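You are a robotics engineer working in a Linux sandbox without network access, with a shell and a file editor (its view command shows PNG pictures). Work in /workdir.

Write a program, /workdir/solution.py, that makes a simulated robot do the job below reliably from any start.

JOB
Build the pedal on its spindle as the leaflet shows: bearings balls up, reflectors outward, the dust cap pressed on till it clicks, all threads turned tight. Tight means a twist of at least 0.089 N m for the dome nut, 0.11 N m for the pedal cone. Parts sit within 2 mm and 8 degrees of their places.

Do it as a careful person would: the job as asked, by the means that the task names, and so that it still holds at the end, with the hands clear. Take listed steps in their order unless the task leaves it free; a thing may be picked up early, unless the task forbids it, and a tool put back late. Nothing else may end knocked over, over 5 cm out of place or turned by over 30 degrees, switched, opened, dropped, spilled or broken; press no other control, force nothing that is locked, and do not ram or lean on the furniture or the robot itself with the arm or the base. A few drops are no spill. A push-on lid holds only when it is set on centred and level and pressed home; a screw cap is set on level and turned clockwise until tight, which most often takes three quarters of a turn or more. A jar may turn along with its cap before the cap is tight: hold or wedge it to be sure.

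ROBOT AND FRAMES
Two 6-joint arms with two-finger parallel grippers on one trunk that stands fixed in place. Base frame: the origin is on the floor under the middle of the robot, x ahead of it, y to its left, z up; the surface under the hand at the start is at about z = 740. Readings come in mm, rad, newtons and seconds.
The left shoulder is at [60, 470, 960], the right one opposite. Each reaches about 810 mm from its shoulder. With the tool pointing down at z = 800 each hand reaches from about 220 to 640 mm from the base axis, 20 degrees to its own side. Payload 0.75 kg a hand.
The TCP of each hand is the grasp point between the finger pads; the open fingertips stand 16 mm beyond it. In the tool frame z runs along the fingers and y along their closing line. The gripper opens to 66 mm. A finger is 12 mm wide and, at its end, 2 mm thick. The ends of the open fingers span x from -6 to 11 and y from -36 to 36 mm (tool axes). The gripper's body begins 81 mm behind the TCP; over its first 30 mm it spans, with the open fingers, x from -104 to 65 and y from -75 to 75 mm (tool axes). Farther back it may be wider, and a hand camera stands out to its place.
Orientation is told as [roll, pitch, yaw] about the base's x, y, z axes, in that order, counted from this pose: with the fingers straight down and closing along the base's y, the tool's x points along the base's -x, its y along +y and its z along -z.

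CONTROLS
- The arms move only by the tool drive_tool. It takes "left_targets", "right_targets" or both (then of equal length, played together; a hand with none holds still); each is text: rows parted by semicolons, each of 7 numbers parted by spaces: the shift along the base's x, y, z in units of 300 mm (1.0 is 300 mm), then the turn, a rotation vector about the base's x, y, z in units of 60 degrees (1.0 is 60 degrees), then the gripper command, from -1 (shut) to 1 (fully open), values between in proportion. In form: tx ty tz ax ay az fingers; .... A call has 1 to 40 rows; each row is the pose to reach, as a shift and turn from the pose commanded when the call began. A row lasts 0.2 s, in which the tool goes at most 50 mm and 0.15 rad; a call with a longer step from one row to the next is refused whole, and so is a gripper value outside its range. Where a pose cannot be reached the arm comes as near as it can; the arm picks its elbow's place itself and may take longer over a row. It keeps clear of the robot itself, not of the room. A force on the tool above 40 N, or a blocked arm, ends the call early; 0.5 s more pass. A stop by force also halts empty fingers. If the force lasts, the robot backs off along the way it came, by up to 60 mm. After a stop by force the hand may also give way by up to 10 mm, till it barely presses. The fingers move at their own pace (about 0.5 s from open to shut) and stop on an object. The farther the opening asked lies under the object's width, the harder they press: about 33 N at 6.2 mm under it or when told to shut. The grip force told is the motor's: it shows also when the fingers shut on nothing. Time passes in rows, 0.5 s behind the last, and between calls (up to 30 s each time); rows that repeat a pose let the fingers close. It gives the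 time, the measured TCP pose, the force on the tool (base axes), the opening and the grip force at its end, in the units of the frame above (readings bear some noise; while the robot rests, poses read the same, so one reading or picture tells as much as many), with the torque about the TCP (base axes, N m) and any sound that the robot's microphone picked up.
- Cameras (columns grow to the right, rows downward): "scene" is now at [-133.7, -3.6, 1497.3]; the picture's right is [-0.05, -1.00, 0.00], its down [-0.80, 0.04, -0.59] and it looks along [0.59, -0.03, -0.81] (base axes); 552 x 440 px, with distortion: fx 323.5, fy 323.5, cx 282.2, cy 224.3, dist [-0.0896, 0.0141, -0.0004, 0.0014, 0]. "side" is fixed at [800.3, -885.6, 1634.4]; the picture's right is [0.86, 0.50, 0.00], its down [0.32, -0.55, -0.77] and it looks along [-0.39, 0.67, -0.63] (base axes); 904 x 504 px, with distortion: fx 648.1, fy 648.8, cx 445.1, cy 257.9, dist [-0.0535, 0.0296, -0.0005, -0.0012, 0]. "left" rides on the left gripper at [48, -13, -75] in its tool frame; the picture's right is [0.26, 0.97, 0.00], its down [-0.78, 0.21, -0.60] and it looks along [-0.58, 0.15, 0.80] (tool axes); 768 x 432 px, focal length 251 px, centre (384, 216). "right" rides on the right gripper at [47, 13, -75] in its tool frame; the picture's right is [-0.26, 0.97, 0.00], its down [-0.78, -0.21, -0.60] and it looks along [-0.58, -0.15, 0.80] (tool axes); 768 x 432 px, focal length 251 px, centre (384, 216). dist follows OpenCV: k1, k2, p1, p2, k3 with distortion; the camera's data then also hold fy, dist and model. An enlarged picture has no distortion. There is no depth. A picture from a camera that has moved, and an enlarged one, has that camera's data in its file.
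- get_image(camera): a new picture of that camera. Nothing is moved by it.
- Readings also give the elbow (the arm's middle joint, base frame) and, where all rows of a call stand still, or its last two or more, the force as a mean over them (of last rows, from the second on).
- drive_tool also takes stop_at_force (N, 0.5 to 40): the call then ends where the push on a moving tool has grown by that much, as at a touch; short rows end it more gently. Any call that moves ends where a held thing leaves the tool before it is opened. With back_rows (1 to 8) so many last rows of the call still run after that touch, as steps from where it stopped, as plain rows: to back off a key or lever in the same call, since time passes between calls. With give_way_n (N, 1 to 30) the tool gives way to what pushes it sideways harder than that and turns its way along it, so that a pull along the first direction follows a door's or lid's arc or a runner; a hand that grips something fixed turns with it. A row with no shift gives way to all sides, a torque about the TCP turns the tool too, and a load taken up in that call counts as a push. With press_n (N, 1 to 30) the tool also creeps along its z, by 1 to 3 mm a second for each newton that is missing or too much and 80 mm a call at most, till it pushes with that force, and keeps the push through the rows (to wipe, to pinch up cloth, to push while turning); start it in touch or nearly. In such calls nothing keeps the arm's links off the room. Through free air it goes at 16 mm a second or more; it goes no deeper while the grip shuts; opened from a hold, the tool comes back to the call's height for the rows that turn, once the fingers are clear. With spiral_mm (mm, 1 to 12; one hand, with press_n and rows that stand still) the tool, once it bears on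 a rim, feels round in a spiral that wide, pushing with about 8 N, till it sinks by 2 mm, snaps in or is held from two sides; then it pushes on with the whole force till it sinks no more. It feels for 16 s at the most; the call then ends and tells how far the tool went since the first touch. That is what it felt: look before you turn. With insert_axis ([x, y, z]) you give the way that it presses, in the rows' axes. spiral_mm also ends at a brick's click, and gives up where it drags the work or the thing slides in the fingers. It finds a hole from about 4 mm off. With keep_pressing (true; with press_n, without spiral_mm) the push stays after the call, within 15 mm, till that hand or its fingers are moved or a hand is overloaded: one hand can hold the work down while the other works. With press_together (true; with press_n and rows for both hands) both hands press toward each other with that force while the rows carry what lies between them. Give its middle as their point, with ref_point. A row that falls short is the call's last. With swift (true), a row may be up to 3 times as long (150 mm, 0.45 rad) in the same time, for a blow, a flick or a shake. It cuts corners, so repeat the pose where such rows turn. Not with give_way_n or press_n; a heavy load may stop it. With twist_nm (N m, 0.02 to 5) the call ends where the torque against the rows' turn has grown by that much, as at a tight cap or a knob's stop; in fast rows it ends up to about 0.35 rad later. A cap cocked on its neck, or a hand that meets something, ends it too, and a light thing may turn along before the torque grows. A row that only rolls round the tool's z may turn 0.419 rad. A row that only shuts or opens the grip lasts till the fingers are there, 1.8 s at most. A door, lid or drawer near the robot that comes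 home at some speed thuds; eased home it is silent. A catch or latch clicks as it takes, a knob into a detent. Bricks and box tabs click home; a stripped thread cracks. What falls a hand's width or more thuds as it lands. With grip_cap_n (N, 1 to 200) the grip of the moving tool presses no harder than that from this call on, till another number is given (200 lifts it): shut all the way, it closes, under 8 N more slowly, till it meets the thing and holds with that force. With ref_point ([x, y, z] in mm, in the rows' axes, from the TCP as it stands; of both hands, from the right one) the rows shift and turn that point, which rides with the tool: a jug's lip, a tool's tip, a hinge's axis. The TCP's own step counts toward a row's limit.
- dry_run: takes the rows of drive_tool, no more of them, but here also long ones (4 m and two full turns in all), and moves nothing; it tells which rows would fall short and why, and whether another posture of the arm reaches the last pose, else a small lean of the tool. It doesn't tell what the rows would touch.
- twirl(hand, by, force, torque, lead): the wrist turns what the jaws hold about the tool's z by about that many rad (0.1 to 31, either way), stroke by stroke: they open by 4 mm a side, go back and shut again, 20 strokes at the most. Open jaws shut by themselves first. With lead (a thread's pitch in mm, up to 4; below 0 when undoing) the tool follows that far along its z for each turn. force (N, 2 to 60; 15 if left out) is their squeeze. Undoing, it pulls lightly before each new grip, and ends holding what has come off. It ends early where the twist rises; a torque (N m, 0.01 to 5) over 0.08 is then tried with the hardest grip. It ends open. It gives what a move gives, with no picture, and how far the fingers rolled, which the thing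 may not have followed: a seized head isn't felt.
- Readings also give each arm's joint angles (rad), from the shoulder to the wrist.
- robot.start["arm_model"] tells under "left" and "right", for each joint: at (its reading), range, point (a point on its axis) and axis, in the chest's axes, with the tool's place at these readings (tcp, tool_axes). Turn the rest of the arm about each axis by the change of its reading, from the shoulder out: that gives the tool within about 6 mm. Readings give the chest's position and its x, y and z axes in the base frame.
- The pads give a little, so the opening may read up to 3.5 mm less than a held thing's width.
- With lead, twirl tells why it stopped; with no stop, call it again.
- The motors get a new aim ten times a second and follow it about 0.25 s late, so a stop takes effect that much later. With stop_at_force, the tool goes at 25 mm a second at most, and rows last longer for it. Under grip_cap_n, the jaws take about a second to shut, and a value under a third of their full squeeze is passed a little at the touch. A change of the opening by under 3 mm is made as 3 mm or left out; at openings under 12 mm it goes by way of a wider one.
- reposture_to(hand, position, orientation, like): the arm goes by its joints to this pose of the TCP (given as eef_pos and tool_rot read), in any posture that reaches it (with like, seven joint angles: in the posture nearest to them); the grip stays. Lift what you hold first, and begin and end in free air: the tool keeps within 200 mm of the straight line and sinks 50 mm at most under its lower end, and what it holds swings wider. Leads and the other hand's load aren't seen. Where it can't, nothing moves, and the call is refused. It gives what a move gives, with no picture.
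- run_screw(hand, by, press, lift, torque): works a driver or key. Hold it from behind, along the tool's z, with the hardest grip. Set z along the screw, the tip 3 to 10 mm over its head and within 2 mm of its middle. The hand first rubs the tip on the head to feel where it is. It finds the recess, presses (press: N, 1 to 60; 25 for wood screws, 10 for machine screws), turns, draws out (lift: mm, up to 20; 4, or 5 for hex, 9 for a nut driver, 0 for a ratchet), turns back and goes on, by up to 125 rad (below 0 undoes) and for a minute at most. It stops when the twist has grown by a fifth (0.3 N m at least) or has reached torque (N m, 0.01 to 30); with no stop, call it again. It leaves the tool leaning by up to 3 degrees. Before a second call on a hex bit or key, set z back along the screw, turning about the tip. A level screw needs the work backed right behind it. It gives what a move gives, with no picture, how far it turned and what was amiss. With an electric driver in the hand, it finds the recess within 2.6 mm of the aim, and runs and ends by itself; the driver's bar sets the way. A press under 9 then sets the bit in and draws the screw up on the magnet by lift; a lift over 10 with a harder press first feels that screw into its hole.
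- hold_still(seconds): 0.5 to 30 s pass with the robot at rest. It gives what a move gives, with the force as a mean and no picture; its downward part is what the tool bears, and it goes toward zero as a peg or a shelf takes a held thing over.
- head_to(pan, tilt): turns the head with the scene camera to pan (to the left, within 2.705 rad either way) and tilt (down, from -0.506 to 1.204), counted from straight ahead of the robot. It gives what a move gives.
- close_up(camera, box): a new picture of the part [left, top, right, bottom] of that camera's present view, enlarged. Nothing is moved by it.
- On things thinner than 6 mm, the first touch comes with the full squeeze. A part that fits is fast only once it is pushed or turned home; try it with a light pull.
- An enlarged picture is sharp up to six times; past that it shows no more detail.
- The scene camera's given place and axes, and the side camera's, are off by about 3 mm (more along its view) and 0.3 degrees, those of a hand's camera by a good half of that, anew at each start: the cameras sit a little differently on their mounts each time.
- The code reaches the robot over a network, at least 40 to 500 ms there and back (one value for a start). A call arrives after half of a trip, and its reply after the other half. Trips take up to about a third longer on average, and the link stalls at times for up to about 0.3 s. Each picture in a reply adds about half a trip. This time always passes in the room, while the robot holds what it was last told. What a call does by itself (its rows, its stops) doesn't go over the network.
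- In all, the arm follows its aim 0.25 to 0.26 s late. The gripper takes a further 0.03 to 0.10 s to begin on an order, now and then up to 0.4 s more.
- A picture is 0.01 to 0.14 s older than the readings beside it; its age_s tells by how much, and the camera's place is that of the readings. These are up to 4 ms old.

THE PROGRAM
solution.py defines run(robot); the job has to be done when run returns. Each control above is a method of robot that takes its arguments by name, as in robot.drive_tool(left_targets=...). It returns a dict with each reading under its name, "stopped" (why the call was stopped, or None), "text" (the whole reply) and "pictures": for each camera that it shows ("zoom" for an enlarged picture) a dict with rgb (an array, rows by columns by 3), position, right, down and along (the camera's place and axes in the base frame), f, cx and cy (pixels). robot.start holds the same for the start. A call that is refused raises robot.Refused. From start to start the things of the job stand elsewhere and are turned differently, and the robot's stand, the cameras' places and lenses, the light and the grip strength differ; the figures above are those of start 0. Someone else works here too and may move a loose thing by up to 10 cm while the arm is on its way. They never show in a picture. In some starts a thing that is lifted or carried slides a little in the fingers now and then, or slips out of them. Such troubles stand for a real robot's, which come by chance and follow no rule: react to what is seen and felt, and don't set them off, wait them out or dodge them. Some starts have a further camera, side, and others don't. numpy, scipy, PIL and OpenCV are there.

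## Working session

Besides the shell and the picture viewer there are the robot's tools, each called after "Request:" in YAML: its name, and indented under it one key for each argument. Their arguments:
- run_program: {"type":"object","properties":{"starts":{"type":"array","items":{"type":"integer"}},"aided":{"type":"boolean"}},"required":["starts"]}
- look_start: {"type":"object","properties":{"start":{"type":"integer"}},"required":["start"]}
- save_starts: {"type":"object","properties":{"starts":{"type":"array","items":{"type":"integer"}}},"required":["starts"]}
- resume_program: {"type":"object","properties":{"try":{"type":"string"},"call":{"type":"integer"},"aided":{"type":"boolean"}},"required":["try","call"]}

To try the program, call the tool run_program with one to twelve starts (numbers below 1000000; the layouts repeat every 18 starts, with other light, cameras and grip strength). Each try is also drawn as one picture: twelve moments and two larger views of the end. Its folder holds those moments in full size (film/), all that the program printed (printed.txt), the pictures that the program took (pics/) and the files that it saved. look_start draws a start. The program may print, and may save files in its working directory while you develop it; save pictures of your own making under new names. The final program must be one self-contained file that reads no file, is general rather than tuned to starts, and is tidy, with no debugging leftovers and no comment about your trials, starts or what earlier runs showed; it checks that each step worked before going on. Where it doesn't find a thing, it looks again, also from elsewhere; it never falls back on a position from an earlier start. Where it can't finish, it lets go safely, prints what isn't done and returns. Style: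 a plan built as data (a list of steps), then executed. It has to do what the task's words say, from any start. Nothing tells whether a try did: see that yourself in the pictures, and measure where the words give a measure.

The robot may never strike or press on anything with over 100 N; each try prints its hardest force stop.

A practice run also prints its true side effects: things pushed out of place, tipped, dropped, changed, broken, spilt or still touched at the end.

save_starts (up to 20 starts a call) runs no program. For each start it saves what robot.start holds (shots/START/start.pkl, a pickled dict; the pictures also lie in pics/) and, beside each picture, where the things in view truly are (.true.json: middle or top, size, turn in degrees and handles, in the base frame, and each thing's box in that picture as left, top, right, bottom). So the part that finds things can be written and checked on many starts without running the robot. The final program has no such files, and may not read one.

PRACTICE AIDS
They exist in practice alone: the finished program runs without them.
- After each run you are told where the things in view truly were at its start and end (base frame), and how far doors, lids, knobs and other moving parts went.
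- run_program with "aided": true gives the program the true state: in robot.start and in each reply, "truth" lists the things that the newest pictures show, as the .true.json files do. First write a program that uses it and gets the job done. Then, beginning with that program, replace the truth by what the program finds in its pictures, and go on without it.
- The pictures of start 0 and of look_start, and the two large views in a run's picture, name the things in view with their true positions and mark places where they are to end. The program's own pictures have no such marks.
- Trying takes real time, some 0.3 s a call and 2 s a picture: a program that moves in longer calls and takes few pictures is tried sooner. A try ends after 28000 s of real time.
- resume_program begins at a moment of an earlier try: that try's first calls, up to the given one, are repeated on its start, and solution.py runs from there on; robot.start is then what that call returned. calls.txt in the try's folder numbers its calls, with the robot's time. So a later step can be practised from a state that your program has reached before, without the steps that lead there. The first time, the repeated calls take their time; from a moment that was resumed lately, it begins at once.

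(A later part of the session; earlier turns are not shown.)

```bash
cd /workdir && cat src/10_geometry.py src/20_shape.py
```

```text
"""Builds the bicycle pedal on its spindle.

Things are found by fitting models of their edges to the pictures. The two mats and the jig
serve as landmarks that tell where a hand really is, and each part is steered onto its place by
eye. Lengths are in mm and angles in rad; a pose is a 4 x 4 matrix.
"""
import itertools
from dataclasses import dataclass, field

import cv2
import numpy as np
from scipy.spatial import ConvexHull
from scipy.spatial.transform import Rotation

# ---------------------------------------------------------------- geometry

UP = np.array([0.0, 0.0, 1.0])
TOOL_DOWN = np.diag([-1.0, 1.0, -1.0])
DEG = np.pi / 180
norm = np.linalg.norm


def unit(v):
    return v / np.maximum(norm(v, axis=-1, keepdims=True), 1e-9)


def turn(vector):
    return cv2.Rodrigues(np.asarray(vector, float))[0]


def turn_vector(matrix):
    return Rotation.from_matrix(matrix).as_rotvec()


def rx(a):
    c, s = np.cos(a), np.sin(a)
    return np.array([[1, 0, 0], [0, c, -s], [0, s, c]])


def ry(a):
    c, s = np.cos(a), np.sin(a)
    return np.array([[c, 0, s], [0, 1, 0], [-s, 0, c]])


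def rz(a):
    c, s = np.cos(a), np.sin(a)
    return np.array([[c, -s, 0], [s, c, 0], [0, 0, 1]])


def pose(place=(0, 0, 0), axes=None):
    result = np.eye(4)
    result[:3, 3] = place
    if axes is not None:
        result[:3, :3] = axes
    return result


def upright(x, y, z, yaw=0.0):
    return pose((x, y, z), rz(yaw))


def inverse(frame):
    return pose(-frame[:3, :3].T @ frame[:3, 3], frame[:3, :3].T)


def carry(frame, points):
    """Points of a frame, told in its parent's axes."""
    return np.asarray(points, float) @ frame[:3, :3].T + frame[:3, 3]


def nudged(frame, twist):
    """The frame shifted by twist[:3] and turned about its own origin by twist[3:]."""
    return pose(frame[:3, 3] + twist[:3], turn(twist[3:]) @ frame[:3, :3])


def shifted(frame, shift):
    return pose(frame[:3, 3] + shift, frame[:3, :3])


def raised(frame, height):
    return shifted(frame, height * UP)


def difference(frame, origin):
    """The twist that nudges origin into frame."""
    return np.r_[frame[:3, 3] - origin[:3, 3], turn_vector(frame[:3, :3] @ origin[:3, :3].T)]


def yaw_of(frame):
    return np.arctan2(frame[1, 0] - frame[0, 1], frame[0, 0] + frame[1, 1])


def tilt_of(frame):
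    return np.arccos(np.clip(frame[2, 2], -1, 1))


def wrap(angle, period=2 * np.pi):
    return (angle + period / 2) % period - period / 2


def heading(angle):
    return np.array([np.cos(angle), np.sin(angle), 0.0])


def tool_axes(azimuth, lean=0.0):
    """Fingers down and closing level; they lean toward the azimuth, away from the camera."""
    return rz(azimuth) @ ry(-lean) @ TOOL_DOWN


# ---------------------------------------------------------------- shapes

class Shape:
    """A rigid thing as edge samples, round outlines, coloured face samples and convex solids."""

    def __init__(self, step):
        self.step = step
        self.edges = np.zeros((0, 14))      # point, tangent, two face normals, rounding, weight
        self.rods = np.zeros((0, 6))        # point on an upright axis, radius, slope, weight
        self.balls = []
        self.faces = np.zeros((0, 7))       # point, normal, material
        self.solids = []                    # half spaces n . p <= d
        self.corners = np.zeros((0, 3))

    def _count(self, length, least=2):
        return max(least, int(length / self.step + 0.37))

    def _add_edges(self, points, tangents, first, second, rounding, weight):
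        if weight > 0:
            columns = [np.broadcast_to(np.asarray(c, float), points.shape) for c in (points, tangents, first, second)]
            extra = np.broadcast_to([rounding, weight], (len(points), 2))
            self.edges = np.vstack([self.edges, np.hstack(columns + [extra])])

    def line(self, start, end, first=UP, second=UP, rounding=0.0, weight=1.0):
        start, end = np.array(start, float), np.array(end, float)
        length = max(norm(end - start), 1e-6)
        count = self._count(length)
        margin = min(0.3, (rounding + 0.4) / length)
        shares = margin + (1 - 2 * margin) * (np.arange(count) + 0.5) / count
        self._add_edges(start + np.outer(shares, end - start), unit(end - start), first, second, rounding, weight)
        return self

    def circle(self, x, y, z, radius, slopes=(90, 90), weight=1.0, arc=(0, 360), rounding=0.0):
        """A level circle between two faces whose normals rise by the slopes (degrees) from outward."""
        span = (arc[1] - arc[0]) * DEG
        count = self._count(span * radius, int(3 * span))
        angles = arc[0] * DEG + span * (np.arange(count) + 0.5) / count
        out = np.c_[np.cos(angles), np.sin(angles), np.zeros(count)]
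        normals = [out * np.cos(s * DEG) + UP * np.sin(s * DEG) for s in slopes]
        self._add_edges([x, y, z] + radius * out, np.cross(UP, out), *normals, rounding, weight)
        return self

    def rod(self, x, y, low, high, radius, weight=1.0, top_radius=None):
        count = self._count(high - low)
        shares = (np.arange(count) + 0.5) / count
        growth = 0 if top_radius is None else top_radius - radius
        rows = [[x, y, low + s * (high - low), radius + s * growth, growth / (high - low), weight] for s in shares]
        self.rods = np.vstack([self.rods, rows])
        return self

    def ball(self, x, y, z, radius, above):
        self.balls.append((np.array([x, y, z], float), radius, above))
        return self

    def patch(self, points, normal, material):
        points = np.array(points, float).reshape(-1, 3)
        rows = np.c_[points, np.broadcast_to(normal, points.shape), np.full(len(points), material)]
        self.faces = np.vstack([self.faces, rows])
        return self

    def ring_patch(self, x, y, z, radius, material, slope=90, count=12):
        out = np.array([heading(a) for a in np.arange(count) * 2 * np.pi / count])
        return self.patch([x, y, z] + radius * out, out * np.cos(slope * DEG) + UP * np.sin(slope * DEG), material)

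    def solid(self, outline, low, high):
        """An upright convex prism; the outline runs counter-clockwise."""
        outline = np.array(outline, float)
        sides = unit(np.roll(outline, -1, 0) - outline)
        normals = np.c_[sides[:, 1], -sides[:, 0]]
        planes = np.c_[normals, np.zeros(len(sides)), np.sum(normals * outline, 1)]
        self.solids.append(np.vstack([planes, [0, 0, 1, high], [0, 0, -1, -low]]))
        self.corners = np.vstack([self.corners] + [np.c_[outline, np.full(len(outline), z)] for z in (low, high)])
        return self

    def hull(self, points):
        self.solids.append(np.unique(ConvexHull(points).equations.round(6), axis=0) * [1, 1, 1, -1])
        self.corners = np.vstack([self.corners, points])
        return self

    def drum(self, x, y, low, high, radius):
        return self.solid(polygon(x, y, radius, 12), low, high)

    def prism(self, outline, low, high, rounding=0.0, weights=(1.0, 1.0, 1.0), solid=True):
        """An upright prism with its bottom, side and top edges."""
        outline = np.array(outline, float)
        following = np.roll(outline, -1, 0)
        sides = unit(following - outline)
        normals = np.c_[sides[:, 1], -sides[:, 0], np.zeros(len(sides))]
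        for a, b, normal, before in zip(outline, following, normals, np.roll(normals, 1, 0)):
            self.line([*a, low], [*b, low], normal, -UP, rounding, weights[0])
            self.line([*a, low], [*a, high], normal, before, rounding, weights[1])
            self.line([*a, high], [*b, high], normal, UP, rounding, weights[2])
        return self.solid(outline, low, high) if solid else self

    def lathe(self, x, y, profile, weights):
        """A turned body; the profile lists (radius, z) up its outside, and each corner has a weight."""
        steps = np.diff(np.array(profile, float), axis=0)
        slopes = [-90] + list(np.degrees(np.arctan2(-steps[:, 0], steps[:, 1]))) + [90]
        for (radius, z), below, above, weight in zip(profile, slopes, slopes[1:], weights):
            self.circle(x, y, z, radius, (below, above), weight)
        for (r0, z0), (r1, z1) in zip(profile, profile[1:]):
            if z1 - z0 > 1.3:
                self.rod(x, y, z0, z1, r0, top_radius=r1)
            if z1 > z0:
                self.drum(x, y, z0, z1, min(r0, r1))
        return self

    def outline(self, eye):
        """Points, tangents and weights of the edges that face an eye (in the shape's axes)."""
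        e = self.edges
        points, tangents, first, second = e[:, 0:3], e[:, 3:6], e[:, 6:9], e[:, 9:12]
        rays = unit(eye - points)
        facing = [np.sum(rays * n, 1) > 0.02 for n in (first, second)]
        contour = facing[0] != facing[1]
        across = unit(np.cross(tangents, rays))
        across *= np.sign(np.sum(across * (first + second), 1))[:, None]
        points = points + e[:, 12:13] * (across - first - second)
        weights = e[:, 13] * np.where(contour | (facing[0] & (e[:, 12] == 0)), 1.0, 0.0)
        found = [(points, tangents, weights)]
        if len(self.rods):
            centres, radii, slopes = self.rods[:, :3], self.rods[:, 3], self.rods[:, 4]
            rays = eye - centres
            cosine = (radii + slopes * rays[:, 2]) / np.maximum(norm(rays[:, :2], axis=1), 1e-6)
            for side in (1, -1):
                angles = np.arctan2(rays[:, 1], rays[:, 0]) + side * np.arccos(np.clip(cosine, -1, 1))
                out = np.c_[np.cos(angles), np.sin(angles), np.zeros(len(angles))]
                found.append((centres + radii[:, None] * out, unit(UP + slopes[:, None] * out),
                              self.rods[:, 5] * (abs(cosine) < 0.9)))
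        for centre, radius, above in self.balls:
            ray, share = unit(eye - centre), radius / norm(eye - centre)
            u = unit(np.cross(ray, [0.3, 0.9, 0.01]))
            angles = np.arange(24)[:, None] * np.pi / 12
            out = np.cos(angles) * u + np.sin(angles) * np.cross(ray, u)
            points = centre + radius * (share * ray + np.sqrt(1 - share ** 2) * out)
            found.append((points, np.cross(ray, out), 1.0 * (points[:, 2] > above)))
        return [np.concatenate(column) for column in zip(*found)]

    def hides(self, points, eye, skin=0.45):
        """Which points lie behind this shape from the eye (all in the shape's axes)."""
        hidden = np.zeros(len(points), bool)
        if not self.solids:
            return hidden
        centre = (self.corners.min(0) + self.corners.max(0)) / 2
        rays = eye - points
        share = np.clip(np.sum((centre - points) * rays, 1) / np.sum(rays * rays, 1), 0, 1)
        near = np.flatnonzero(norm(points + share[:, None] * rays - centre, axis=1) < norm(self.corners - centre, axis=1).max())
        for planes in self.solids if len(near) else []:
            room = planes[:, 3] - skin - points[near] @ planes[:, :3].T
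            rate = rays[near] @ planes[:, :3].T
            crossing = room / np.where(abs(rate) < 1e-9, 1e-9, rate)
            enter = np.where(rate <= -1e-9, crossing, 0).max(1)
            leave = np.where(rate > -1e-9, crossing, 1).min(1)
            hidden[near[np.maximum(enter, 0) < np.minimum(leave, 1)]] = True
        return hidden

    def gap(self, points):
        """About how far each point (in the shape's axes) lies outside the shape."""
        return np.min([(points @ p[:, :3].T - p[:, 3]).max(1) for p in self.solids], axis=0)


def polygon(x, y, radius, count, phase=0.0):
    return [[x, y] + radius * heading(phase + 2 * np.pi * k / count)[:2] for k in range(count)]


def rectangle(x, y, length, width):
    return [(x + i * length / 2, y + j * width / 2) for i, j in ((-1, -1), (1, -1), (1, 1), (-1, 1))]


@dataclass(eq=False)
class Body:
    """A shape at a pose. spread tells how far it may lie off: x, y, z, tilt and yaw."""
    shape: Shape
    pose: np.ndarray
    spread: tuple = None
    name: str = ""
    support: float = 0.0

    def moved(self, frame=None, spread=None):
        return Body(self.shape, self.pose if frame is None else frame, spread, self.name, self.support)

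    def hides(self, points, eye):
        back = inverse(self.pose)
        return self.shape.hides(carry(back, points), carry(back, eye))

    def gap(self, points):
        return self.shape.gap(carry(inverse(self.pose), points))

    @property
    def place(self):
        return self.pose[:3, 3]
```

```bash
cd /workdir && cat src/25_models.py src/30_fit.py
```

```text
# ---------------------------------------------------------------- the kit

RED, GREEN, BLUE, BRASS, AMBER, STEEL, BLACK, CREAM, WOOD = range(9)
MAT_HEIGHT = 9.0
STUD_OFFSET = 32.0


def mat_shape(length, width, pegs):
    """A mat with its pegs (x, y, radius, height). Its origin is in the middle of its top."""
    shape = Shape(7.0).prism(rectangle(0, 0, length, width), -MAT_HEIGHT, 0, 1.0, (0.3, 0, 1))
    for x, y, radius, height in pegs:
        shape.lathe(x, y, [(radius, 0), (radius, height - 0.8), (radius - 0.8, height)], (0.15, 0.2, 0))
    return shape


def small_mat_shape(length=249.6, width=189.6, nut1=(-92.0, -3.0), nut2=(-42.0, -3.0), cone=(80.0, -3.0), cap=(-60.0, 57.0),
                    nut_peg=(2.5, 5.0), cone_peg=(3.6, 5.5), cap_peg=(11.0, 3.7)):
    return mat_shape(length, width, [(*nut1, *nut_peg), (*nut2, *nut_peg), (*cone, *cone_peg), (*cap, *cap_peg)])


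def large_mat_shape(length=249.6, width=189.6, block1=(28.0, -45.0), block2=(92.0, -45.0), barrel=(40.0, 55.0),
                    block_peg=(2.6, 15.5), barrel_peg=(4.5, 15.5), stand=(-62.0, 55.0, 80.0, 25.5, 10.0)):
    shape = mat_shape(length, width, [(*block1, *block_peg), (*block2, *block_peg), (*barrel, *barrel_peg)])
    return shape.prism(rectangle(*stand[:4]), 0, stand[4], 0, (0.3, 0, 0.5))


def jig_shape(length=130.0, width=96.0, height=21.8, label=(-39.0, 62.5, 11.3), cradle=(32.0, 12.0, 40.2), bed=42.0, lip=(3.6, 46.7),
              collar=(10.6, 33.7), shaft=(4.95, 115.0), tip=(4.0, 2.95, 129.0)):
    shape = Shape(4.0).prism(rectangle(0, 0, length, width), 0, height, 1.5, (0.2, 0.5, 1))
    shape.prism(rectangle(0, *label), height, height, 0, (0, 0, 1), solid=False)
    for x in (-cradle[0], cradle[0]):
        shape.prism(rectangle(x, 0, *cradle[1:]), height, bed, 0.8, (0.3, 0.7, 1))
        for side in (-1, 1):
            shape.prism(rectangle(x, side * (cradle[2] - lip[0]) / 2, cradle[1], lip[0]), bed - 1, lip[1], 0.8, (0, 0.3, 0.7))
    shape.lathe(0, 0, [(collar[0], collar[1] - 2), collar], (0, 1.5))
    return shape.lathe(0, 0, [(shaft[0], collar[1]), shaft, (tip[0], shaft[1] + 1), (tip[0], tip[2] - 1), tip[1:]], (0.5, 0, 0, 0.5, 1))


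def seal_shape(radius=12.0, hole=5.3, height=3.0, bevel=0.4):
    shape = Shape(2.0).lathe(0, 0, [(radius - bevel, 0), (radius, bevel), (radius, height - bevel), (radius - bevel, height)], (0, 1, 1, 0.3))
    return shape.circle(0, 0, height - bevel + 0.3, hole).ring_patch(0, 0, height, 9, BLUE)


def bearing_shape(radius=10.43, hole=5.2, cage=3.65):
    shape = Shape(2.0).lathe(0, 0, [(radius, 0), (radius, cage)], (0.7, 1))
    return shape.circle(0, 0, cage, hole, weight=1.5)


def washer_shape(radius=7.96, hole=3.39, height=1.6):
    return Shape(1.5).lathe(0, 0, [(radius, 0), (radius, height)], (0.1, 1)).circle(0, 0, height, hole).ring_patch(0, 0, height, 5.7, STEEL)


def nut_shape(corner=7.55, hexagon=7.95, dome=6.22, centre=7.7):
    shape = Shape(1.5).prism(polygon(0, 0, corner, 6, np.pi / 6), 0, hexagon, 0, (0.7, 0.5, 1))
    return shape.ball(0, 0, centre, dome, hexagon).drum(0, 0, hexagon, centre + 0.5 * dome, 0.87 * dome).drum(0, 0, hexagon, centre + 0.85 * dome, 0.55 * dome)


def cone_shape(radius=10.7, face=10.25, hole=4.28, height=9.2, bevel=0.67):
    shape = Shape(1.8).lathe(0, 0, [(face, 0), (radius, bevel), (radius, height - bevel), (face, height)], (0.6, 1, 1, 0.6))
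    shape.circle(0, 0, height, hole, weight=2).circle(0, 0, 0, hole, (-90, -90), 2)
    return shape.ring_patch(0, 0, height, 7.2, STEEL).ring_patch(0, 0, 0, 7.2, STEEL, -90)


def cap_shape(radius=14.74, face=12.76, side=17.0, height=19.0):
    shape = Shape(2.0).lathe(0, 0, [(radius, 0), (radius, side), (face, height)], (0.7, 1, 0.7))
    return shape.ring_patch(0, 0, height, 9, BLACK).ring_patch(0, 0, side / 2, radius, BLACK, 0)


def barrel_shape(radius=8.94, hole=5.4, height=66.0, bevel=0.45, mouth=0.8):
    shape = Shape(2.0).lathe(0, 0, [(radius, 0), (radius, height - bevel), (radius - bevel, height)], (0.7, 2, 0))
    shape.solids.pop()
    return shape.circle(0, 0, height - mouth, hole, weight=2).ring_patch(0, 0, height, 7.3, STEEL)


def block_shape(back=-11.0, front=13.9, width=24.0, height=66.0, hole=3.34, slot=(7.07, 12.0, 14.1), mouth=9.6):
    """Its origin is under the hole, and its slot faces +x."""
    w, (floor, lip, s), m = width / 2, slot, mouth / 2
    half = [(back, -w), (front, -w), (front, -m), (lip, -m), (lip, -s / 2), (floor, -s / 2)]
    shape = Shape(2.0).prism(rectangle((back + front) / 2, 0, front - back, width), 0, height, 0, (0.7, 0.4, 0))
    shape.prism(half + [(x, -y) for x, y in half[::-1]], height, height, 0, (0, 0, 1.3), solid=False)
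    return shape.circle(0, 0, height, hole, weight=1.5)


def reflector_shape(thickness=3.85, width=12.7, height=60.0):
    return Shape(2.0).prism(rectangle(0, 0, thickness, width), 0, height, 0, (1.5, 0.6, 2))


def strip_shape(straight, radius, thickness, hole):
    """The round-ended strip of both end plates."""
    shape = Shape(2.5)
    for z, slopes, up in ((0, (-90, 0), -UP), (thickness, (0, 90), UP)):
        for side in (-1, 1):
            shape.line((-straight, side * radius, z), (straight, side * radius, z), (0, side, 0), up, weight=1 if z else 0.3)
            shape.circle(side * straight, 0, z, radius, slopes, 1 if z else 0.3, (-90 * side, -90 * side + 180))
        shape.circle(0, 0, z, hole, (slopes[0] + slopes[1],) * 2, 1.5)
    ends = [[side * straight, 0] + radius * heading(a - side * np.pi / 2)[:2] for side in (1, -1) for a in np.linspace(0, np.pi, 7)]
    return shape.solid(ends, 0, thickness)


def studded_plate_shape(straight=31.9, radius=15.7, thickness=3.0, hole=5.26, offset=32.0, stud=2.95, face=2.0, height=80.6, tab=(32.0, 13.7, 14.0, 2.0, 6.5)):
    shape = strip_shape(straight, radius, thickness, hole)
    for side in (-1, 1):
        shape.lathe(side * offset, 0, [(stud, thickness), (stud, height - 0.8), (face, height)], (0.3, 0.5, 0.7))
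        for edge in (-1, 1):
            shape.prism(rectangle(side * tab[0], edge * tab[1], *tab[2:4]), thickness, tab[4], 0, (0, 0, 0.3))
    return shape


def outer_plate_shape(straight=31.9, radius=15.7, thickness=3.0, hole=5.26, offset=32.0, eye=3.25, cup=(12.6, 11.0, 6.7)):
    shape = strip_shape(straight, radius, thickness, hole)
    for side in (-1, 1):
        shape.circle(side * offset, 0, thickness, eye, weight=1.5)
    return shape.circle(0, 0, cup[2], cup[0], weight=0.4).circle(0, 0, cup[2], cup[1], weight=0.4).circle(0, 0, thickness, cup[0], (0, 0), 0.4)


def finger_shape(side=1, tip=(-1.2, 8.5, 0.0, 1.5, 16.0), back=(-11.0, 3.0), front=(22.0, 3.0, 20.0)):
    """One finger in the tool's axes, as it stands when the gripper is shut."""
    def spots(*rows):
        return np.array(rows, float) * [1, side, 1]

    x0, x1, y0, y1, z = tip
    end = spots((x0, y0, z), (x1, y0, z), (x1, y1, z), (x0, y1, z))
    knee = spots((*back, -43), (*front[:2], -43), (front[0], front[2], -43), (back[0], front[2], -43))
    root = spots(*itertools.product((-12, 30), (3, 24), (-53, -82)))
    inward, outward = spots((0, -1, 0), (0, 0.95, 0.3))
    shape = Shape(1.5).hull(np.vstack([end, knee])).hull(np.vstack([knee, root]))
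    shape.line(end[0], end[1], inward, UP, weight=3).line(end[0], knee[0], inward, (-0.99, 0, 0.16))
    return shape.line(end[2], knee[2], outward, (0.97, 0, 0.22)).line(end[1], knee[1], inward, (0.97, 0, 0.22), weight=0.2)


# ---------------------------------------------------------------- fitting shapes to pictures

class Picture:
    """An undistorted picture with maps of its edges."""

    def __init__(self, data):
        self.rgb, self.f, self.centre = data["rgb"], data["f"], np.array([data["cx"], data["cy"]])
        self.size = np.array(self.rgb.shape[1::-1])
        u, _, vt = np.linalg.svd(np.array([data["right"], data["down"], data["along"]]).T)
        self.told = pose(data["position"], u @ vt)
        self.light = np.log(self.rgb.astype(np.float32) + 20)
        self.tensor = self._tensor(self.light, 1.1)
        self.responses = {}

    @staticmethod
    def _tensor(light, blur):
        smooth = cv2.GaussianBlur(light, (0, 0), blur)
        gx, gy = (cv2.Sobel(smooth, cv2.CV_32F, i, 1 - i, scale=1 / 8) for i in (1, 0))
        return np.dstack([(gx * gx).sum(2), (gx * gy).sum(2), (gy * gy).sum(2)])

    @staticmethod
    def _strength(tensor, nx, ny):
        """The contrast of edges whose normal is near (nx, ny)."""
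        across = tensor[..., 0] * nx * nx + 2 * tensor[..., 1] * nx * ny + tensor[..., 2] * ny * ny
        along = tensor[..., 0] + tensor[..., 2] - across
        return np.sqrt(np.maximum(across - 5 * along, 0))

    def project(self, points):
        """Pixels of points in the camera's axes."""
        return self.f * points[..., :2] / np.maximum(points[..., 2:], 1e-3) + self.centre

    def ray(self, pixels):
        pixels = np.asarray(pixels, float)
        return np.concatenate([(pixels - self.centre) / self.f, np.ones(pixels.shape[:-1] + (1,))], -1)

    def shows(self, pixels, margin=3):
        return np.all((pixels > margin) & (pixels < self.size - 1 - margin), axis=-1)

    def crossings(self, pixels, normals, reach, keep=5):
        """Offsets along the normals, and clearness from 0 to 1, of the best edges near each pixel."""
        offsets = np.arange(-reach - 1, reach + 2, dtype=float)
        tangents = normals[:, ::-1] * [1, -1]
        tensor = 0
        for aside in (-2, 0, 2):
            spots = (pixels + aside * tangents)[:, None] + offsets[:, None] * normals[:, None]
            tensor = tensor + cv2.remap(self.tensor, spots.astype(np.float32), None, cv2.INTER_LINEAR) / 3
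        profile = self._strength(tensor, normals[:, :1], normals[:, 1:])
        before, here, after = profile[:, :-2], profile[:, 1:-1], profile[:, 2:]
        clear = np.where((here > before) & (here >= after), here ** 2 / (here ** 2 + 0.03 ** 2), 0)
        fine = offsets[1:-1] + np.clip(0.5 * (after - before) / np.maximum(2 * here - before - after, 1e-6), -0.5, 0.5)
        best = np.argsort(-clear * np.exp(-0.5 * (fine / reach) ** 2), axis=1)[:, :keep]
        return np.take_along_axis(fine, best, 1), np.take_along_axis(clear, best, 1)

    def response(self, shrink):
        """For eight directions, how much an edge near each pixel of a shrunken picture stands out."""
        if shrink not in self.responses:
            small = cv2.resize(self.light, None, fx=1 / shrink, fy=1 / shrink, interpolation=cv2.INTER_AREA)
            tensor, layers = self._tensor(small, 0.8), []
            for angle in np.arange(8) * np.pi / 8:
                strength = self._strength(tensor, float(np.cos(angle)), float(np.sin(angle)))
                clear = strength ** 2 / (strength ** 2 + (0.04 * shrink ** 0.5) ** 2)
                layers.append(cv2.GaussianBlur(clear, (0, 0), 0.8) - 0.5 * cv2.GaussianBlur(clear, (0, 0), 5))
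            self.responses[shrink] = np.pad(layers, ((0, 0), (1, 1), (1, 1)))
        return self.responses[shrink]


@dataclass(eq=False)
class Sight:
    """Pictures taken from one camera pose, with the bodies that ride along and block the view."""
    pictures: list
    pose: np.ndarray
    spread: tuple = None
    riders: list = field(default_factory=list)

    def samples(self, body, picture, others=()):
        """The body's edge samples in plain view: points, pixels, pixel normals and weights."""
        eye = self.pose[:3, 3]
        points, tangents, weights = body.shape.outline(carry(inverse(body.pose), eye))
        points, tangents = carry(body.pose, points), tangents @ body.pose[:3, :3].T
        back = inverse(self.pose)
        local = carry(back, points)
        pixels = picture.project(local)
        chosen = np.flatnonzero((weights > 0) & (local[:, 2] > 12) & picture.shows(pixels))
        chosen = chosen[~self.hidden(points[chosen], [body, *others])]
        along = picture.project(carry(back, points[chosen] + 0.1 * tangents[chosen])) - pixels[chosen]
        weights = weights[chosen] * np.minimum(1, norm(along, axis=1) * 10 * body.shape.step / 4)
        return points[chosen], pixels[chosen], unit(along)[:, ::-1] * [1, -1], weights, chosen

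    def hidden(self, points, bodies):
        hidden = np.zeros(len(points), bool)
        for body in {id(b): b for b in bodies}.values():
            hidden |= body.hides(points, self.pose[:3, 3])
        local = carry(inverse(self.pose), points)
        for rider in self.riders:
            hidden |= rider.hides(local, np.zeros(3))
        return hidden

    def pixel_rates(self, picture, points):
        """How the pixels of points move as the points move: N x 2 x 3."""
        local = carry(inverse(self.pose), points)
        axes = self.pose[:3, :3].T
        return picture.f / local[:, 2, None, None] * (axes[:2] - (local[:, :2] / local[:, 2:])[:, :, None] * axes[2])

    def on_level(self, picture, pixels, z):
        """Where the pixels' rays meet the height z."""
        rays = picture.ray(pixels) @ self.pose[:3, :3].T
        return self.pose[:3, 3] + rays * ((z - self.pose[2, 3]) / np.minimum(rays[..., 2:], -1e-3))


def sigmas(item):
    x, y, z, tilt, yaw = item.spread
    return np.maximum([x, y, z, tilt * DEG, tilt * DEG, yaw * DEG], 1e-5)


def twist_rates(rates, points, origin):
    """Extends rates by a point's shift to rates by a twist about the origin."""
    arms = (points - origin).reshape(len(points), *[1] * (rates.ndim - 2), 3)
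    return np.concatenate([rates, np.cross(arms, rates)], -1)


def fit(sights, bodies, others=(), reaches=(12, 6, 3), priors=None):
    """Refines the sights and bodies that have a spread, and rates each body's support from 0 to 1.

    Returns the covariance of each of them.
    """
    free = [item for item in [*sights, *bodies] if item.spread is not None]
    column = {item: 6 * k for k, item in enumerate(free)}
    means = {item: (priors or {}).get(item, item.pose) for item in free}
    stiffness = np.concatenate([sigmas(item) ** -2 for item in free] + [np.zeros(0)])
    everything = [*bodies, *others]
    system = np.diag(stiffness)
    for reach in reaches:
        blocks = []
        for sight, (index, body) in itertools.product(sights, enumerate(bodies)):
            for picture in sight.pictures:
                points, pixels, normals, weights, _ = sight.samples(body, picture, everything)
                if len(points):
                    slopes = np.einsum("ni,nij->nj", normals, sight.pixel_rates(picture, points))
                    rows = np.zeros((len(points), len(stiffness)))
                    for item, sign in ((body, 1), (sight, -1)):
                        if item in column:
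                            rows[:, column[item]:column[item] + 6] = sign * twist_rates(slopes, points, item.pose[:3, 3])
                    blocks.append((rows, weights, np.full(len(points), index), *picture.crossings(pixels, normals, reach)))
        if not blocks:
            for body in bodies:
                body.support = 0.0
            break
        rows, weights, owners, offsets, clear = (np.concatenate(part) for part in zip(*blocks))
        drift = np.concatenate([difference(item.pose, means[item]) for item in free] + [np.zeros(0)])
        step = np.zeros(len(stiffness))
        for width in np.geomspace(reach / 2, max(reach / 5, 1.0), 6):
            odds = clear * np.exp(-0.5 * ((offsets - (rows @ step)[:, None]) / width) ** 2)
            total = odds.sum(1) + 1e-9
            trust = weights * total / (total + 0.25) / (4 * max(width, 1.5) ** 2)
            system = rows.T @ (rows * trust[:, None]) + np.diag(stiffness)
            step = np.linalg.solve(system, rows.T @ (trust * (odds * offsets).sum(1) / total) - stiffness * drift)
        for item, k in column.items():
            item.pose = nudged(item.pose, step[k:k + 6])
        match = (np.sqrt(clear) * np.exp(-0.5 * ((offsets - (rows @ step)[:, None]) / 1.8) ** 2)).max(1)
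        for index, body in enumerate(bodies):
            mine = weights * (owners == index)
            body.support = float(mine @ match / (mine.sum() + 2))
    covariance = np.linalg.inv(system)
    return {item: covariance[k:k + 6, k:k + 6] for item, k in column.items()}


def search(sight, bodies, mover, others=(), count=2500, keep=3):
    """Likely poses of the mover, a body or the sight itself, within about twice its spread."""
    random = np.random.default_rng(0)
    origin, layers = mover.pose[:3, 3], []
    for picture in sight.pictures:
        found = [sight.samples(body, picture, [*bodies, *others])[:4] for body in bodies]
        points, pixels, normals, weights = (np.concatenate(part) for part in zip(*found))
        if len(points) > 5:
            some = slice(None, None, 1 + len(points) // 260)
            rates = twist_rates(sight.pixel_rates(picture, points[some]), points[some], origin)
            bins = np.round(np.arctan2(normals[some, 1], normals[some, 0]) * 8 / np.pi).astype(int) % 8
            layers.append((picture, pixels[some], rates * (-1 if mover is sight else 1), bins, weights[some]))
    if not layers:
        return [mover.pose]
    scale = sigmas(mover)
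    metric = sum(np.einsum("nij,nik->jk", rates, rates) / len(rates) for _, _, rates, _, _ in layers) / len(layers)
    travel = np.sqrt(np.diag(metric) @ scale ** 2)

    def rate(twists, shrink):
        total = -0.012 * np.sum((twists / scale) ** 2, 1)
        for picture, pixels, rates, bins, weights in layers:
            response = picture.response(shrink)
            spots = (pixels.ravel() + twists @ rates.reshape(-1, 6).T).reshape(len(twists), -1, 2)
            spots = np.clip((spots + 0.5) / shrink + 1, 0, np.array(response.shape[:0:-1]) - 1).astype(int)
            total = total + response[bins, spots[..., 1], spots[..., 0]] @ weights / weights.sum() / len(layers)
        return total

    def distinct(twists, scores, number, apart):
        chosen = []
        for k in np.argsort(-scores)[:400]:
            if all((twists[k] - c) @ metric @ (twists[k] - c) > apart ** 2 for c in chosen):
                chosen.append(twists[k])
                if len(chosen) == number:
                    break
        return np.array(chosen)

    shrink = 4 if travel > 30 else 2
    twists = random.normal(size=(count, 6)) * scale * 1.15
    twists[0] = 0
    for width in (2.5, 1.5, 0.9):
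        seeds = distinct(twists, rate(twists, shrink), 12, 2.5 * shrink)
        jitter = np.linalg.cholesky(np.linalg.inv(metric / (0.6 * width * shrink) ** 2 + np.diag(4 / scale ** 2)))
        twists = np.vstack([seeds, np.repeat(seeds, count // 30, 0) + random.normal(size=(len(seeds) * (count // 30), 6)) @ jitter.T])
    return [nudged(mover.pose, t) for t in distinct(twists, rate(twists, 2), keep, 2.5 * shrink)]
```

```bash
cd /workdir && cat exp/base.py exp/ld.py exp/dev.py
```

```text
import numpy as np, cv2, pickle, time, sys, os
from scipy.spatial.transform import Rotation as Rot
R0=np.diag([-1.,1,-1])
def rotv(v): return Rot.from_rotvec(v).as_matrix()
def logr(R): return Rot.from_matrix(R).as_rotvec()
def Rz(a): return rotv([0,0,a])
def Ry(a): return rotv([0,a,0])
def Rx(a): return rotv([a,0,0])
def toolR(yaw,lean=0): return Rz(yaw)@Ry(-lean)@R0
class X:
    def __init__(s,robot):
        s.r=robot; s.last=dict(robot.start); s.g={'left':1,'right':1}; s.log=[]; s.n=0
        s.cmd={h:s.pose(h) for h in s.g}
        s.rec('start',{},robot.start)
    def rec(s,name,kw,r):
        e={k:v for k,v in r.items() if k!='pictures'}; e['call']=name; e['kw']=kw; e['n']=s.n
        e['cmd']=dict(s.cmd); e['state']={k:v for k,v in s.last.items() if k not in('pictures','truth','text')}
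        e['pics']={c:{**{k:v for k,v in p.items() if k!='rgb'},'png':cv2.imencode('.png',p['rgb'])[1]} for c,p in r['pictures'].items()}
        with open('log.pkl','ab') as f: pickle.dump(e,f)
    def call(s,name,**kw):
        r=getattr(s.r,name)(**kw); s.n+=1
        s.last.update(r); s.rec(name,kw,r); return r
    def pose(s,h):
        return np.array(s.last[h+'_eef_pos']), Rot.from_euler('xyz',s.last[h+'_tool_rot']).as_matrix()@R0
    def step(s,h,d=(0,0,0),rv=(0,0,0),g=None,n=None,hold=0,speed=30,**kw):
        d=np.array(d,float); rv=np.array(rv,float)
        if g is not None: s.g[h]=g
        n=n or max(1,int(np.ceil(max(np.linalg.norm(d)/speed, np.linalg.norm(rv)/0.12))))
        ks=list(range(1,n+1))+[n]*hold
        t=';'.join(' '.join(f'{x:.6f}' for x in [*(d*k/n/300),*(rv*k/n/(np.pi/3)),s.g[h]]) for k in ks)
        p,R=s.cmd[h]; s.cmd[h]=(p+d,rotv(rv)@R)
        r=s.call('drive_tool',**{h+'_targets':t},**kw)
        if r['stopped'] or 'reach' in r['text']: print('STOP',s.n,r['stopped'],[l for l in r['text'].split('\n') if 'reach' in l])
        return r
    def goto(s,h,p,R,**kw):
        q,Q=s.cmd[h]
        return s.step(h,np.array(p)-q,logr(R@Q.T),**kw)
    def zoom(s,h,P,w):
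        p,R=s.pose(h)
        st=s.r.start; c=st['pictures'][h]; p0=np.array(st[h+'_eef_pos']); Q=Rot.from_euler('xyz',st[h+'_tool_rot']).as_matrix()@R0
        C=np.array([c['right'],c['down'],c['along']])@Q@R.T; o=p+R@Q.T@(c['position']-p0)
        v=C@(np.array(P)-o); u=v[:2]/v[2]*250.8+(384,216)
        hh=w*432/768
        l=np.clip(u[0]-w/2,0,768-w); t=np.clip(u[1]-hh/2,0,432-hh)
        return s.call('close_up',camera=h,box=[int(l),int(t),int(l+w),int(t+hh)])
    def show(s,h,tag=''):
        L=s.last; p,R=s.pose(h); q,Q=s.cmd[h]
        print(s.n,tag,'t',L['time_s'],'p',L[h+'_eef_pos'],'err',np.round(p-q,1),np.round(np.degrees(logr(R@Q.T)),1),'F',L[h+'_wrist_force'],'T',L[h+'_wrist_torque'],'gap',L[h+'_finger_gap'],L[h+'_gripper_force'],L['stopped'])
def fk(q,h):
    s=1 if h=='right' else -1
    p=np.array([60,-470*s,960.]); R=Rz(s*q[0])@Ry(q[1]); p=p+R@[60,0,300]
    R=R@Ry(q[2]-np.pi/2); p=p+R@[300,0,0]; R=R@Rx(s*q[3])@Ry(q[4])@Rx(s*q[5]); p=p+R@[200,0,0]
    return p,R@Ry(-np.pi/2)@R0
def ik(p,R,h):
    s=1 if h=='right' else -1
    w=np.array(p)-200*R[:,2]-[60,-470*s,960.]
    a=np.arctan2(w[1],w[0]); r=np.hypot(w[0],w[1]); d=np.linalg.norm(w); U=np.hypot(60,300)
    e=np.arctan2(w[2],r); up=e+np.arccos((U*U+d*d-9e4)/(2*U*d)); fo=e-np.arccos((9e4+d*d-U*U)/(600*d))
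    q1=np.arctan2(300,60)-up; q2=-fo-q1+np.pi/2
    M=(Rz(a)@Ry(-fo)).T@R@(Ry(-np.pi/2)@R0).T
    x,y,z=Rot.from_matrix(M).as_euler('XYX')
    return np.array([s*a,q1,q2,s*x,y,s*z])
def joints(L,h): return np.delete(L[h+'_joint angles'],2)
import pickle, cv2, numpy as np
def load(run):
    L=[]
    with open(f'/workdir/runs/{run}/log.pkl','rb') as f:
        while True:
            try: L.append(pickle.load(f))
            except EOFError: break
    return L
def pic(e,k=None):
    p=dict(e['pics'][k] if k else list(e['pics'].values())[0]); p['rgb']=cv2.imdecode(p['png'],1); return p
import sys,glob,os,pickle,json,time
sys.path.insert(0,'/workdir/exp')
from ld import *
for _f in sorted(glob.glob('/workdir/src/[0-9]*.py')): exec(compile(open(_f).read(),_f,'exec'))
np.set_printoptions(suppress=True,linewidth=170,precision=2)
def draw(sight,bodies,k=0,others=(),scale=1,gamma=1.0):
    p=sight.pictures[k]; im=cv2.cvtColor(p.rgb,cv2.COLOR_RGB2BGR)
    if gamma!=1: im=(255*(im/255.)**gamma).astype(np.uint8)
    im=cv2.resize(im,None,fx=scale,fy=scale,interpolation=cv2.INTER_CUBIC)
    for b in bodies:
        P,px,n,w,_=sight.samples(b,p,[*bodies,*others])
        for u in px: cv2.circle(im,tuple(int(v) for v in np.round(((u+.5)*scale-.5)*16)),16,(0,255,0),-1,cv2.LINE_AA,4)
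    return im
def tile(ims,out,cols=2,labels=None):
    h=max(i.shape[0] for i in ims); w=max(i.shape[1] for i in ims); rows=(len(ims)+cols-1)//cols
    M=np.zeros((rows*h,cols*w,3),np.uint8)
    for k,i in enumerate(ims):
        i=i.copy()
        if labels: cv2.putText(i,str(labels[k]),(5,18),0,0.55,(0,255,255),1)
        M[(k//cols)*h:(k//cols)*h+i.shape[0],(k%cols)*w:(k%cols)*w+i.shape[1]]=i
    cv2.imwrite('/workdir/v/'+out+'.png',M)
def lookat(p,pose_,centre,yaw,size,res=4):
    "orthophoto of the level z=centre[2]"
    g=np.mgrid[-size[1]/2:size[1]/2:1/res,-size[0]/2:size[0]/2:1/res]
    P=carry(upright(*centre,yaw),np.dstack([g[1],-g[0],0*g[0]]))
    return cv2.cvtColor(cv2.remap(p.rgb,p.project(carry(inverse(pose_),P)).astype(np.float32),None,cv2.INTER_CUBIC),cv2.COLOR_RGB2BGR)
MOUNT={'left':np.array([[0.2559, -0.7759, -0.5766, 46.821], [0.9667, 0.2053, 0.1527, -12.9257], [-0.0001, -0.5965, 0.8026, -75.7129], [0.0, 0.0, 0.0, 1.0]]),
'right':np.array([[-0.2559, -0.7759, -0.5766, 47.4625], [0.9667, -0.2053, -0.1527, 12.1135], [0.0001, -0.5965, 0.8026, -74.6591], [0.0, 0.0, 0.0, 1.0]])}
def toolpose(st,h): return pose(st[h+'_eef_pos'],Rotation.from_euler('xyz',st[h+'_tool_rot']).as_matrix()@TOOL_DOWN)
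_FS={s:finger_shape(s) for s in(1,-1)}
def riders(h,gap,M=None): return [Body(_FS[s],inverse(MOUNT[h] if M is None else M)@pose((0,s*gap/2,0))) for s in(1,-1)]
```

```bash
cd /workdir && ls start0/pics shots/0 shots/0/pics v pics; cat exp/m5.py exp/m6.py exp/e2.py; cat shots/0/pics/*scene*.true.json | head -c 3000
```

```text
pics:

shots/0:
pics
start.pkl

shots/0/pics:
000_left.json
000_left.png
000_left.true.json
000_right.json
000_right.png
000_right.true.json
000_scene.json
000_scene.png
000_scene.true.json
000_side.json
000_side.png
000_side.true.json

start0/pics:
000_left.json
000_left.png
000_right.json
000_right.png
000_scene.json
000_scene.png
000_side.json
000_side.png

v:
a.png
b.png
up.png
from calib import *
L=load('004_start0')
T=L[0]['truth']
F={'pedal spindle':jig_shape,'blue seal':seal_shape,'pedal bearing':bearing_shape,'studded end plate':studded_plate_shape,'pedal barrel':barrel_shape,'rubber tread block':block_shape,'amber reflector':reflector_shape,'outer end plate':outer_plate_shape,'pedal washer':washer_shape,'dome nut':nut_shape,'pedal cone':cone_shape}
bodies=[];fn={}
for t in T:
    P=upright(*t['centre'][:2],t['foot_top_z'][0],t['yaw']*DEG)
    if 'block' in t['name']: P=P@pose((-1.5,0,0))
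    b=Body(F[t['name']](),P,None,t['name']); bodies.append(b); fn[b]=F[t['name']]
m1=Body(small_mat_shape(),upright(313,-188,749,-95*DEG)@pose((91,60,0)),None,'m1'); m2=Body(large_mat_shape(),upright(379,280,749,-99*DEG)@pose((69,41,0)),None,'m2')
cap=Body(cap_shape(),m1.pose@pose((-85,50,0)),None,'cap')
bodies+=[m1,m2,cap]; fn[m1]=small_mat_shape; fn[m2]=large_mat_shape; fn[cap]=cap_shape

poses=pickle.load(open('/workdir/exp/m2.pkl','rb')); S=[]
for e,z in zip(L,L[1:]):
    if e['call']=='get_image':
        h=e['kw']['camera']; s=Sight([Picture(pic(e)),Picture(pic(z))],poses[len(S)],(3,3,3,2,2),riders(h,65)); s.n=e['n']; s.hand=h; S.append(s)
        for p in s.pictures: p.light=None
FIX={jig_shape:('length',('tip',2)),barrel_shape:('height',),block_shape:('height',),reflector_shape:('height',),studded_plate_shape:('offset',),outer_plate_shape:()}
PR={f:Param(f,FIX.get(f,()),3) for f in set(fn.values())}
for b in bodies:
    b.spread=(1,1,0.01 if b.place[2]<750 else 1,0,2)
for b in(m1,m2,cap): b.spread=(4,4,0.5,0,2)
for b in bodies:
    if b.place[2]==749: b.spread=b.spread[:2]+(0.5,0,2)
params={b:PR[fn[b]] for b in bodies}
def which(s): return [b for b in bodies if norm(b.place-s.pose[:3,3])<330 or b in (m1,m2,bodies[0])]
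bundle(S,bodies,params,reaches=(16,12,10,8,6,5,4,3,3),which=which)
for b in bodies: print(b.name,b.place,carry(inverse((m1 if b.place[1]<-100 else m2).pose),b.place),round(yaw_of(b.pose)/DEG,1))
pickle.dump(([s.pose for s in S],[b.pose for b in bodies]),open('/workdir/exp/m5.pkl','wb'))
tile([draw(S[k],bodies,1,gamma=.7) for k in (3,7,19,21,23,27,11,32)],'a')
exec(open('m2.py').read().split('S=[];ims')[0])
import base
poses,bp=pickle.load(open('m5.pkl','rb'))
for b,p in zip(bodies,bp): b.pose=p
bodies=[b for b in bodies if 'washer' not in b.name and 'studded' not in b.name]
k=0; out=[]
for e in L:
    if e['call']=='get_image':
        h=e['kw']['camera']; told=Picture(pic(e)).told@inverse(MOUNT[h]); true=poses[k]@inverse(MOUNT[h]); k+=1
        q=base.ik(told[:3,3],told[:3,:3],h); qt=base.ik(true[:3,3],true[:3,:3],h)
        print(e['n'],h,q,(qt-q)*1000//1,difference(true,told)*[1,1,1,57.3,57.3,57.3])
L=load('005_start0'); h='right'; off=None
for e in L:
    if e['call']=='get_image' and e['n']<199:
        p=Picture(pic(e)); s=Sight([p],p.told if off is None else p.told@off,(5,5,5,3,3),riders(h,65))
        if off is None: s.pose=search(s,bodies,s)[0]
        fit([s],bodies,reaches=(8,4,3,3)); off=inverse(p.told)@s.pose
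        told=p.told@inverse(MOUNT[h]); true=s.pose@inverse(MOUNT[h])
        q=base.ik(told[:3,3],told[:3,:3],h); qt=base.ik(true[:3,3],true[:3,:3],h); qc=base.ik(*e['cmd'][h],h)
        if e['n']<5: q0=qc
        print(e['n'],((qc-q0)*1000).round().astype(int),((q-q0)*1000).round().astype(int),((qt-q)*1000).round(1),(difference(true,told)*[1,1,1,57.3,57.3,57.3]).round(1))
def run(robot):
    x=X(robot); t0=time.time(); h='right'
    x.goto('left',(350,400,1000),toolR(0)); x.goto('right',(350,-400,1000),toolR(0))
    x.goto(h,(371,-68,940),toolR(0.9),hold=2)
    q0=ik(*x.cmd[h],h); print(q0,joints(x.last,h))
    x.call('get_image',camera=h)
    for j,amp in enumerate([0.02,0.03,0.05,0.05,0.05,0.05]):
        for k in [1,0.75,0.5,0.25,0,-0.25,-0.5,-0.75,-1,-0.5,0,0.5,0]:
            q=q0.copy(); q[j]+=amp*k
            x.goto(h,*fk(q,h),hold=1)
            a=joints(x.last,h)
            x.call('hold_still',seconds=0.7)
            print(x.n,j,round(amp*k,4),np.round((a-q0)*1000).astype(int),np.round((joints(x.last,h)-q0)*1000).astype(int),x.last[h+'_wrist_force'],x.last[h+'_wrist_torque'])
            if k in(1,-1,0.5,-0.5): x.call('get_image',camera=h)
    x.goto(h,(371,-68,845),toolR(0.9),hold=2); x.show(h)
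    x.call('get_image',camera=h)
    x.step(h,g=-1); x.show(h)
    x.call('get_image',camera=h)
    for i in range(4):
        x.step(h,(20,0,0),speed=5,hold=2); x.show(h); r=x.call('get_image',camera='scene'); print(r['truth'][0])
    x.step(h,rv=(0,0,0.7),hold=2); x.show(h); r=x.call('get_image',camera='scene'); print(r['truth'][0])
    for i in range(3):
        x.step(h,(0,0,12),speed=5,hold=2); x.show(h); r=x.call('get_image',camera='scene'); print(r['truth'][0])
    x.step(h,(0,0,-36),speed=5,hold=2); x.show(h)
    x.step(h,g=1); x.step(h,(0,0,100)); r=x.call('get_image',camera='scene'); print(r['truth'][0])
    print(time.time()-t0)
{"time_s": 0.0, "things": [{"name": "pedal spindle", "centre": [371.0, -68.0, 805.0], "size": [130.0, 96.0, 129.0], "yaw": -86.0, "tilt": 0, "foot_top_z": [740.0, 869.0], "box": [271, 209, 322, 255]}, {"name": "blue seal", "centre": [313.0, -188.0, 758.0], "size": [24.0, 23.0, 3.0], "yaw": -95.0, "tilt": 0, "foot_top_z": [757.0, 760.0], "box": [337, 246, 347, 255]}, {"name": "pedal bearing", "centre": [308.0, -245.0, 760.0], "size": [21.0, 20.0, 5.0], "yaw": -95.0, "tilt": 0, "foot_top_z": [757.0, 762.0], "box": [359, 248, 368, 255]}, {"name": "studded end plate", "centre": [484.0, 87.0, 789.0], "size": [95.0, 31.0, 81.0], "yaw": -7.0, "tilt": 0, "foot_top_z": [749.0, 830.0], "box": [234, 181, 248, 221]}, {"name": "pedal barrel", "centre": [431.0, 136.0, 782.0], "size": [18.0, 17.0, 66.0], "yaw": 151.0, "tilt": 0, "foot_top_z": [749.0, 815.0], "box": [217, 206, 227, 222]}, {"name": "rubber tread block", "centre": [378.0, 132.0, 782.0], "size": [25.0, 24.0, 66.0], "yaw": 58.0, "tilt": 0, "foot_top_z": [749.0, 815.0], "box": [214, 219, 231, 242]}, {"name": "amber reflector", "centre": [418.0, -334.0, 779.0], "size": [4.0, 13.0, 60.0], "yaw":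 -95.0, "tilt": 0, "foot_top_z": [749.0, 809.0], "box": [386, 205, 392, 219]}, {"name": "rubber tread block", "centre": [484.0, 163.0, 782.0], "size": [25.0, 24.0, 66.0], "yaw": -27.0, "tilt": 0, "foot_top_z": [749.0, 815.0], "box": [206, 190, 221, 211]}, {"name": "amber reflector", "centre": [413.0, -382.0, 779.0], "size": [4.0, 13.0, 60.0], "yaw": -95.0, "tilt": 0, "foot_top_z": [749.0, 809.0], "box": [402, 205, 409, 220]}, {"name": "outer end plate", "centre": [379.0, 280.0, 762.0], "size": [95.0, 31.0, 7.0], "yaw": -99.0, "tilt": 0, "foot_top_z": [759.0, 766.0], "box": [154, 232, 188, 243]}, {"name": "pedal washer", "centre": [303.0, -305.0, 759.0], "size": [16.0, 16.0, 2.0], "yaw": -95.0, "tilt": 0, "foot_top_z": [758.0, 760.0]}, {"name": "pedal washer", "centre": [298.0, -359.0, 759.0], "size": [16.0, 16.0, 2.0], "yaw": -95.0, "tilt": 0, "foot_top_z": [758.0, 760.0]}, {"name": "pedal bearing", "centre": [362.0, -305.0, 760.0], "size": [21.0, 20.0, 5.0], "yaw": -95.0, "tilt": 0, "foot_top_z": [757.0, 762.0], "box": [377, 231, 385, 237]}, {"name": "dome nut", "centre": [369.0, -272.0, 756.0], "size": [13.0, 15.0, 14.0], "yaw": -50.0, "tilt": 0, "foot_top_z": [749.0, 763.0], "box": [366, 231, 371, 236]}, {"name": "dome nut", "centre": [376.0, -228.0, 756.0], "size": [13.0, 15.0, 14.0], "yaw": -180.0, "tilt": 0, "foot_top_z": [749.0, 763.0], "box": [349, 229, 355, 234]}, {"name": "pedal cone", "centre": [358.0, -175.0, 753.0], "size": [22.0, 21.0, 9.0], "yaw": 104.0, "tilt": 0, "foot_top_z": [749.0, 758.0], "box": [331, 234, 338, 242]}]}
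```

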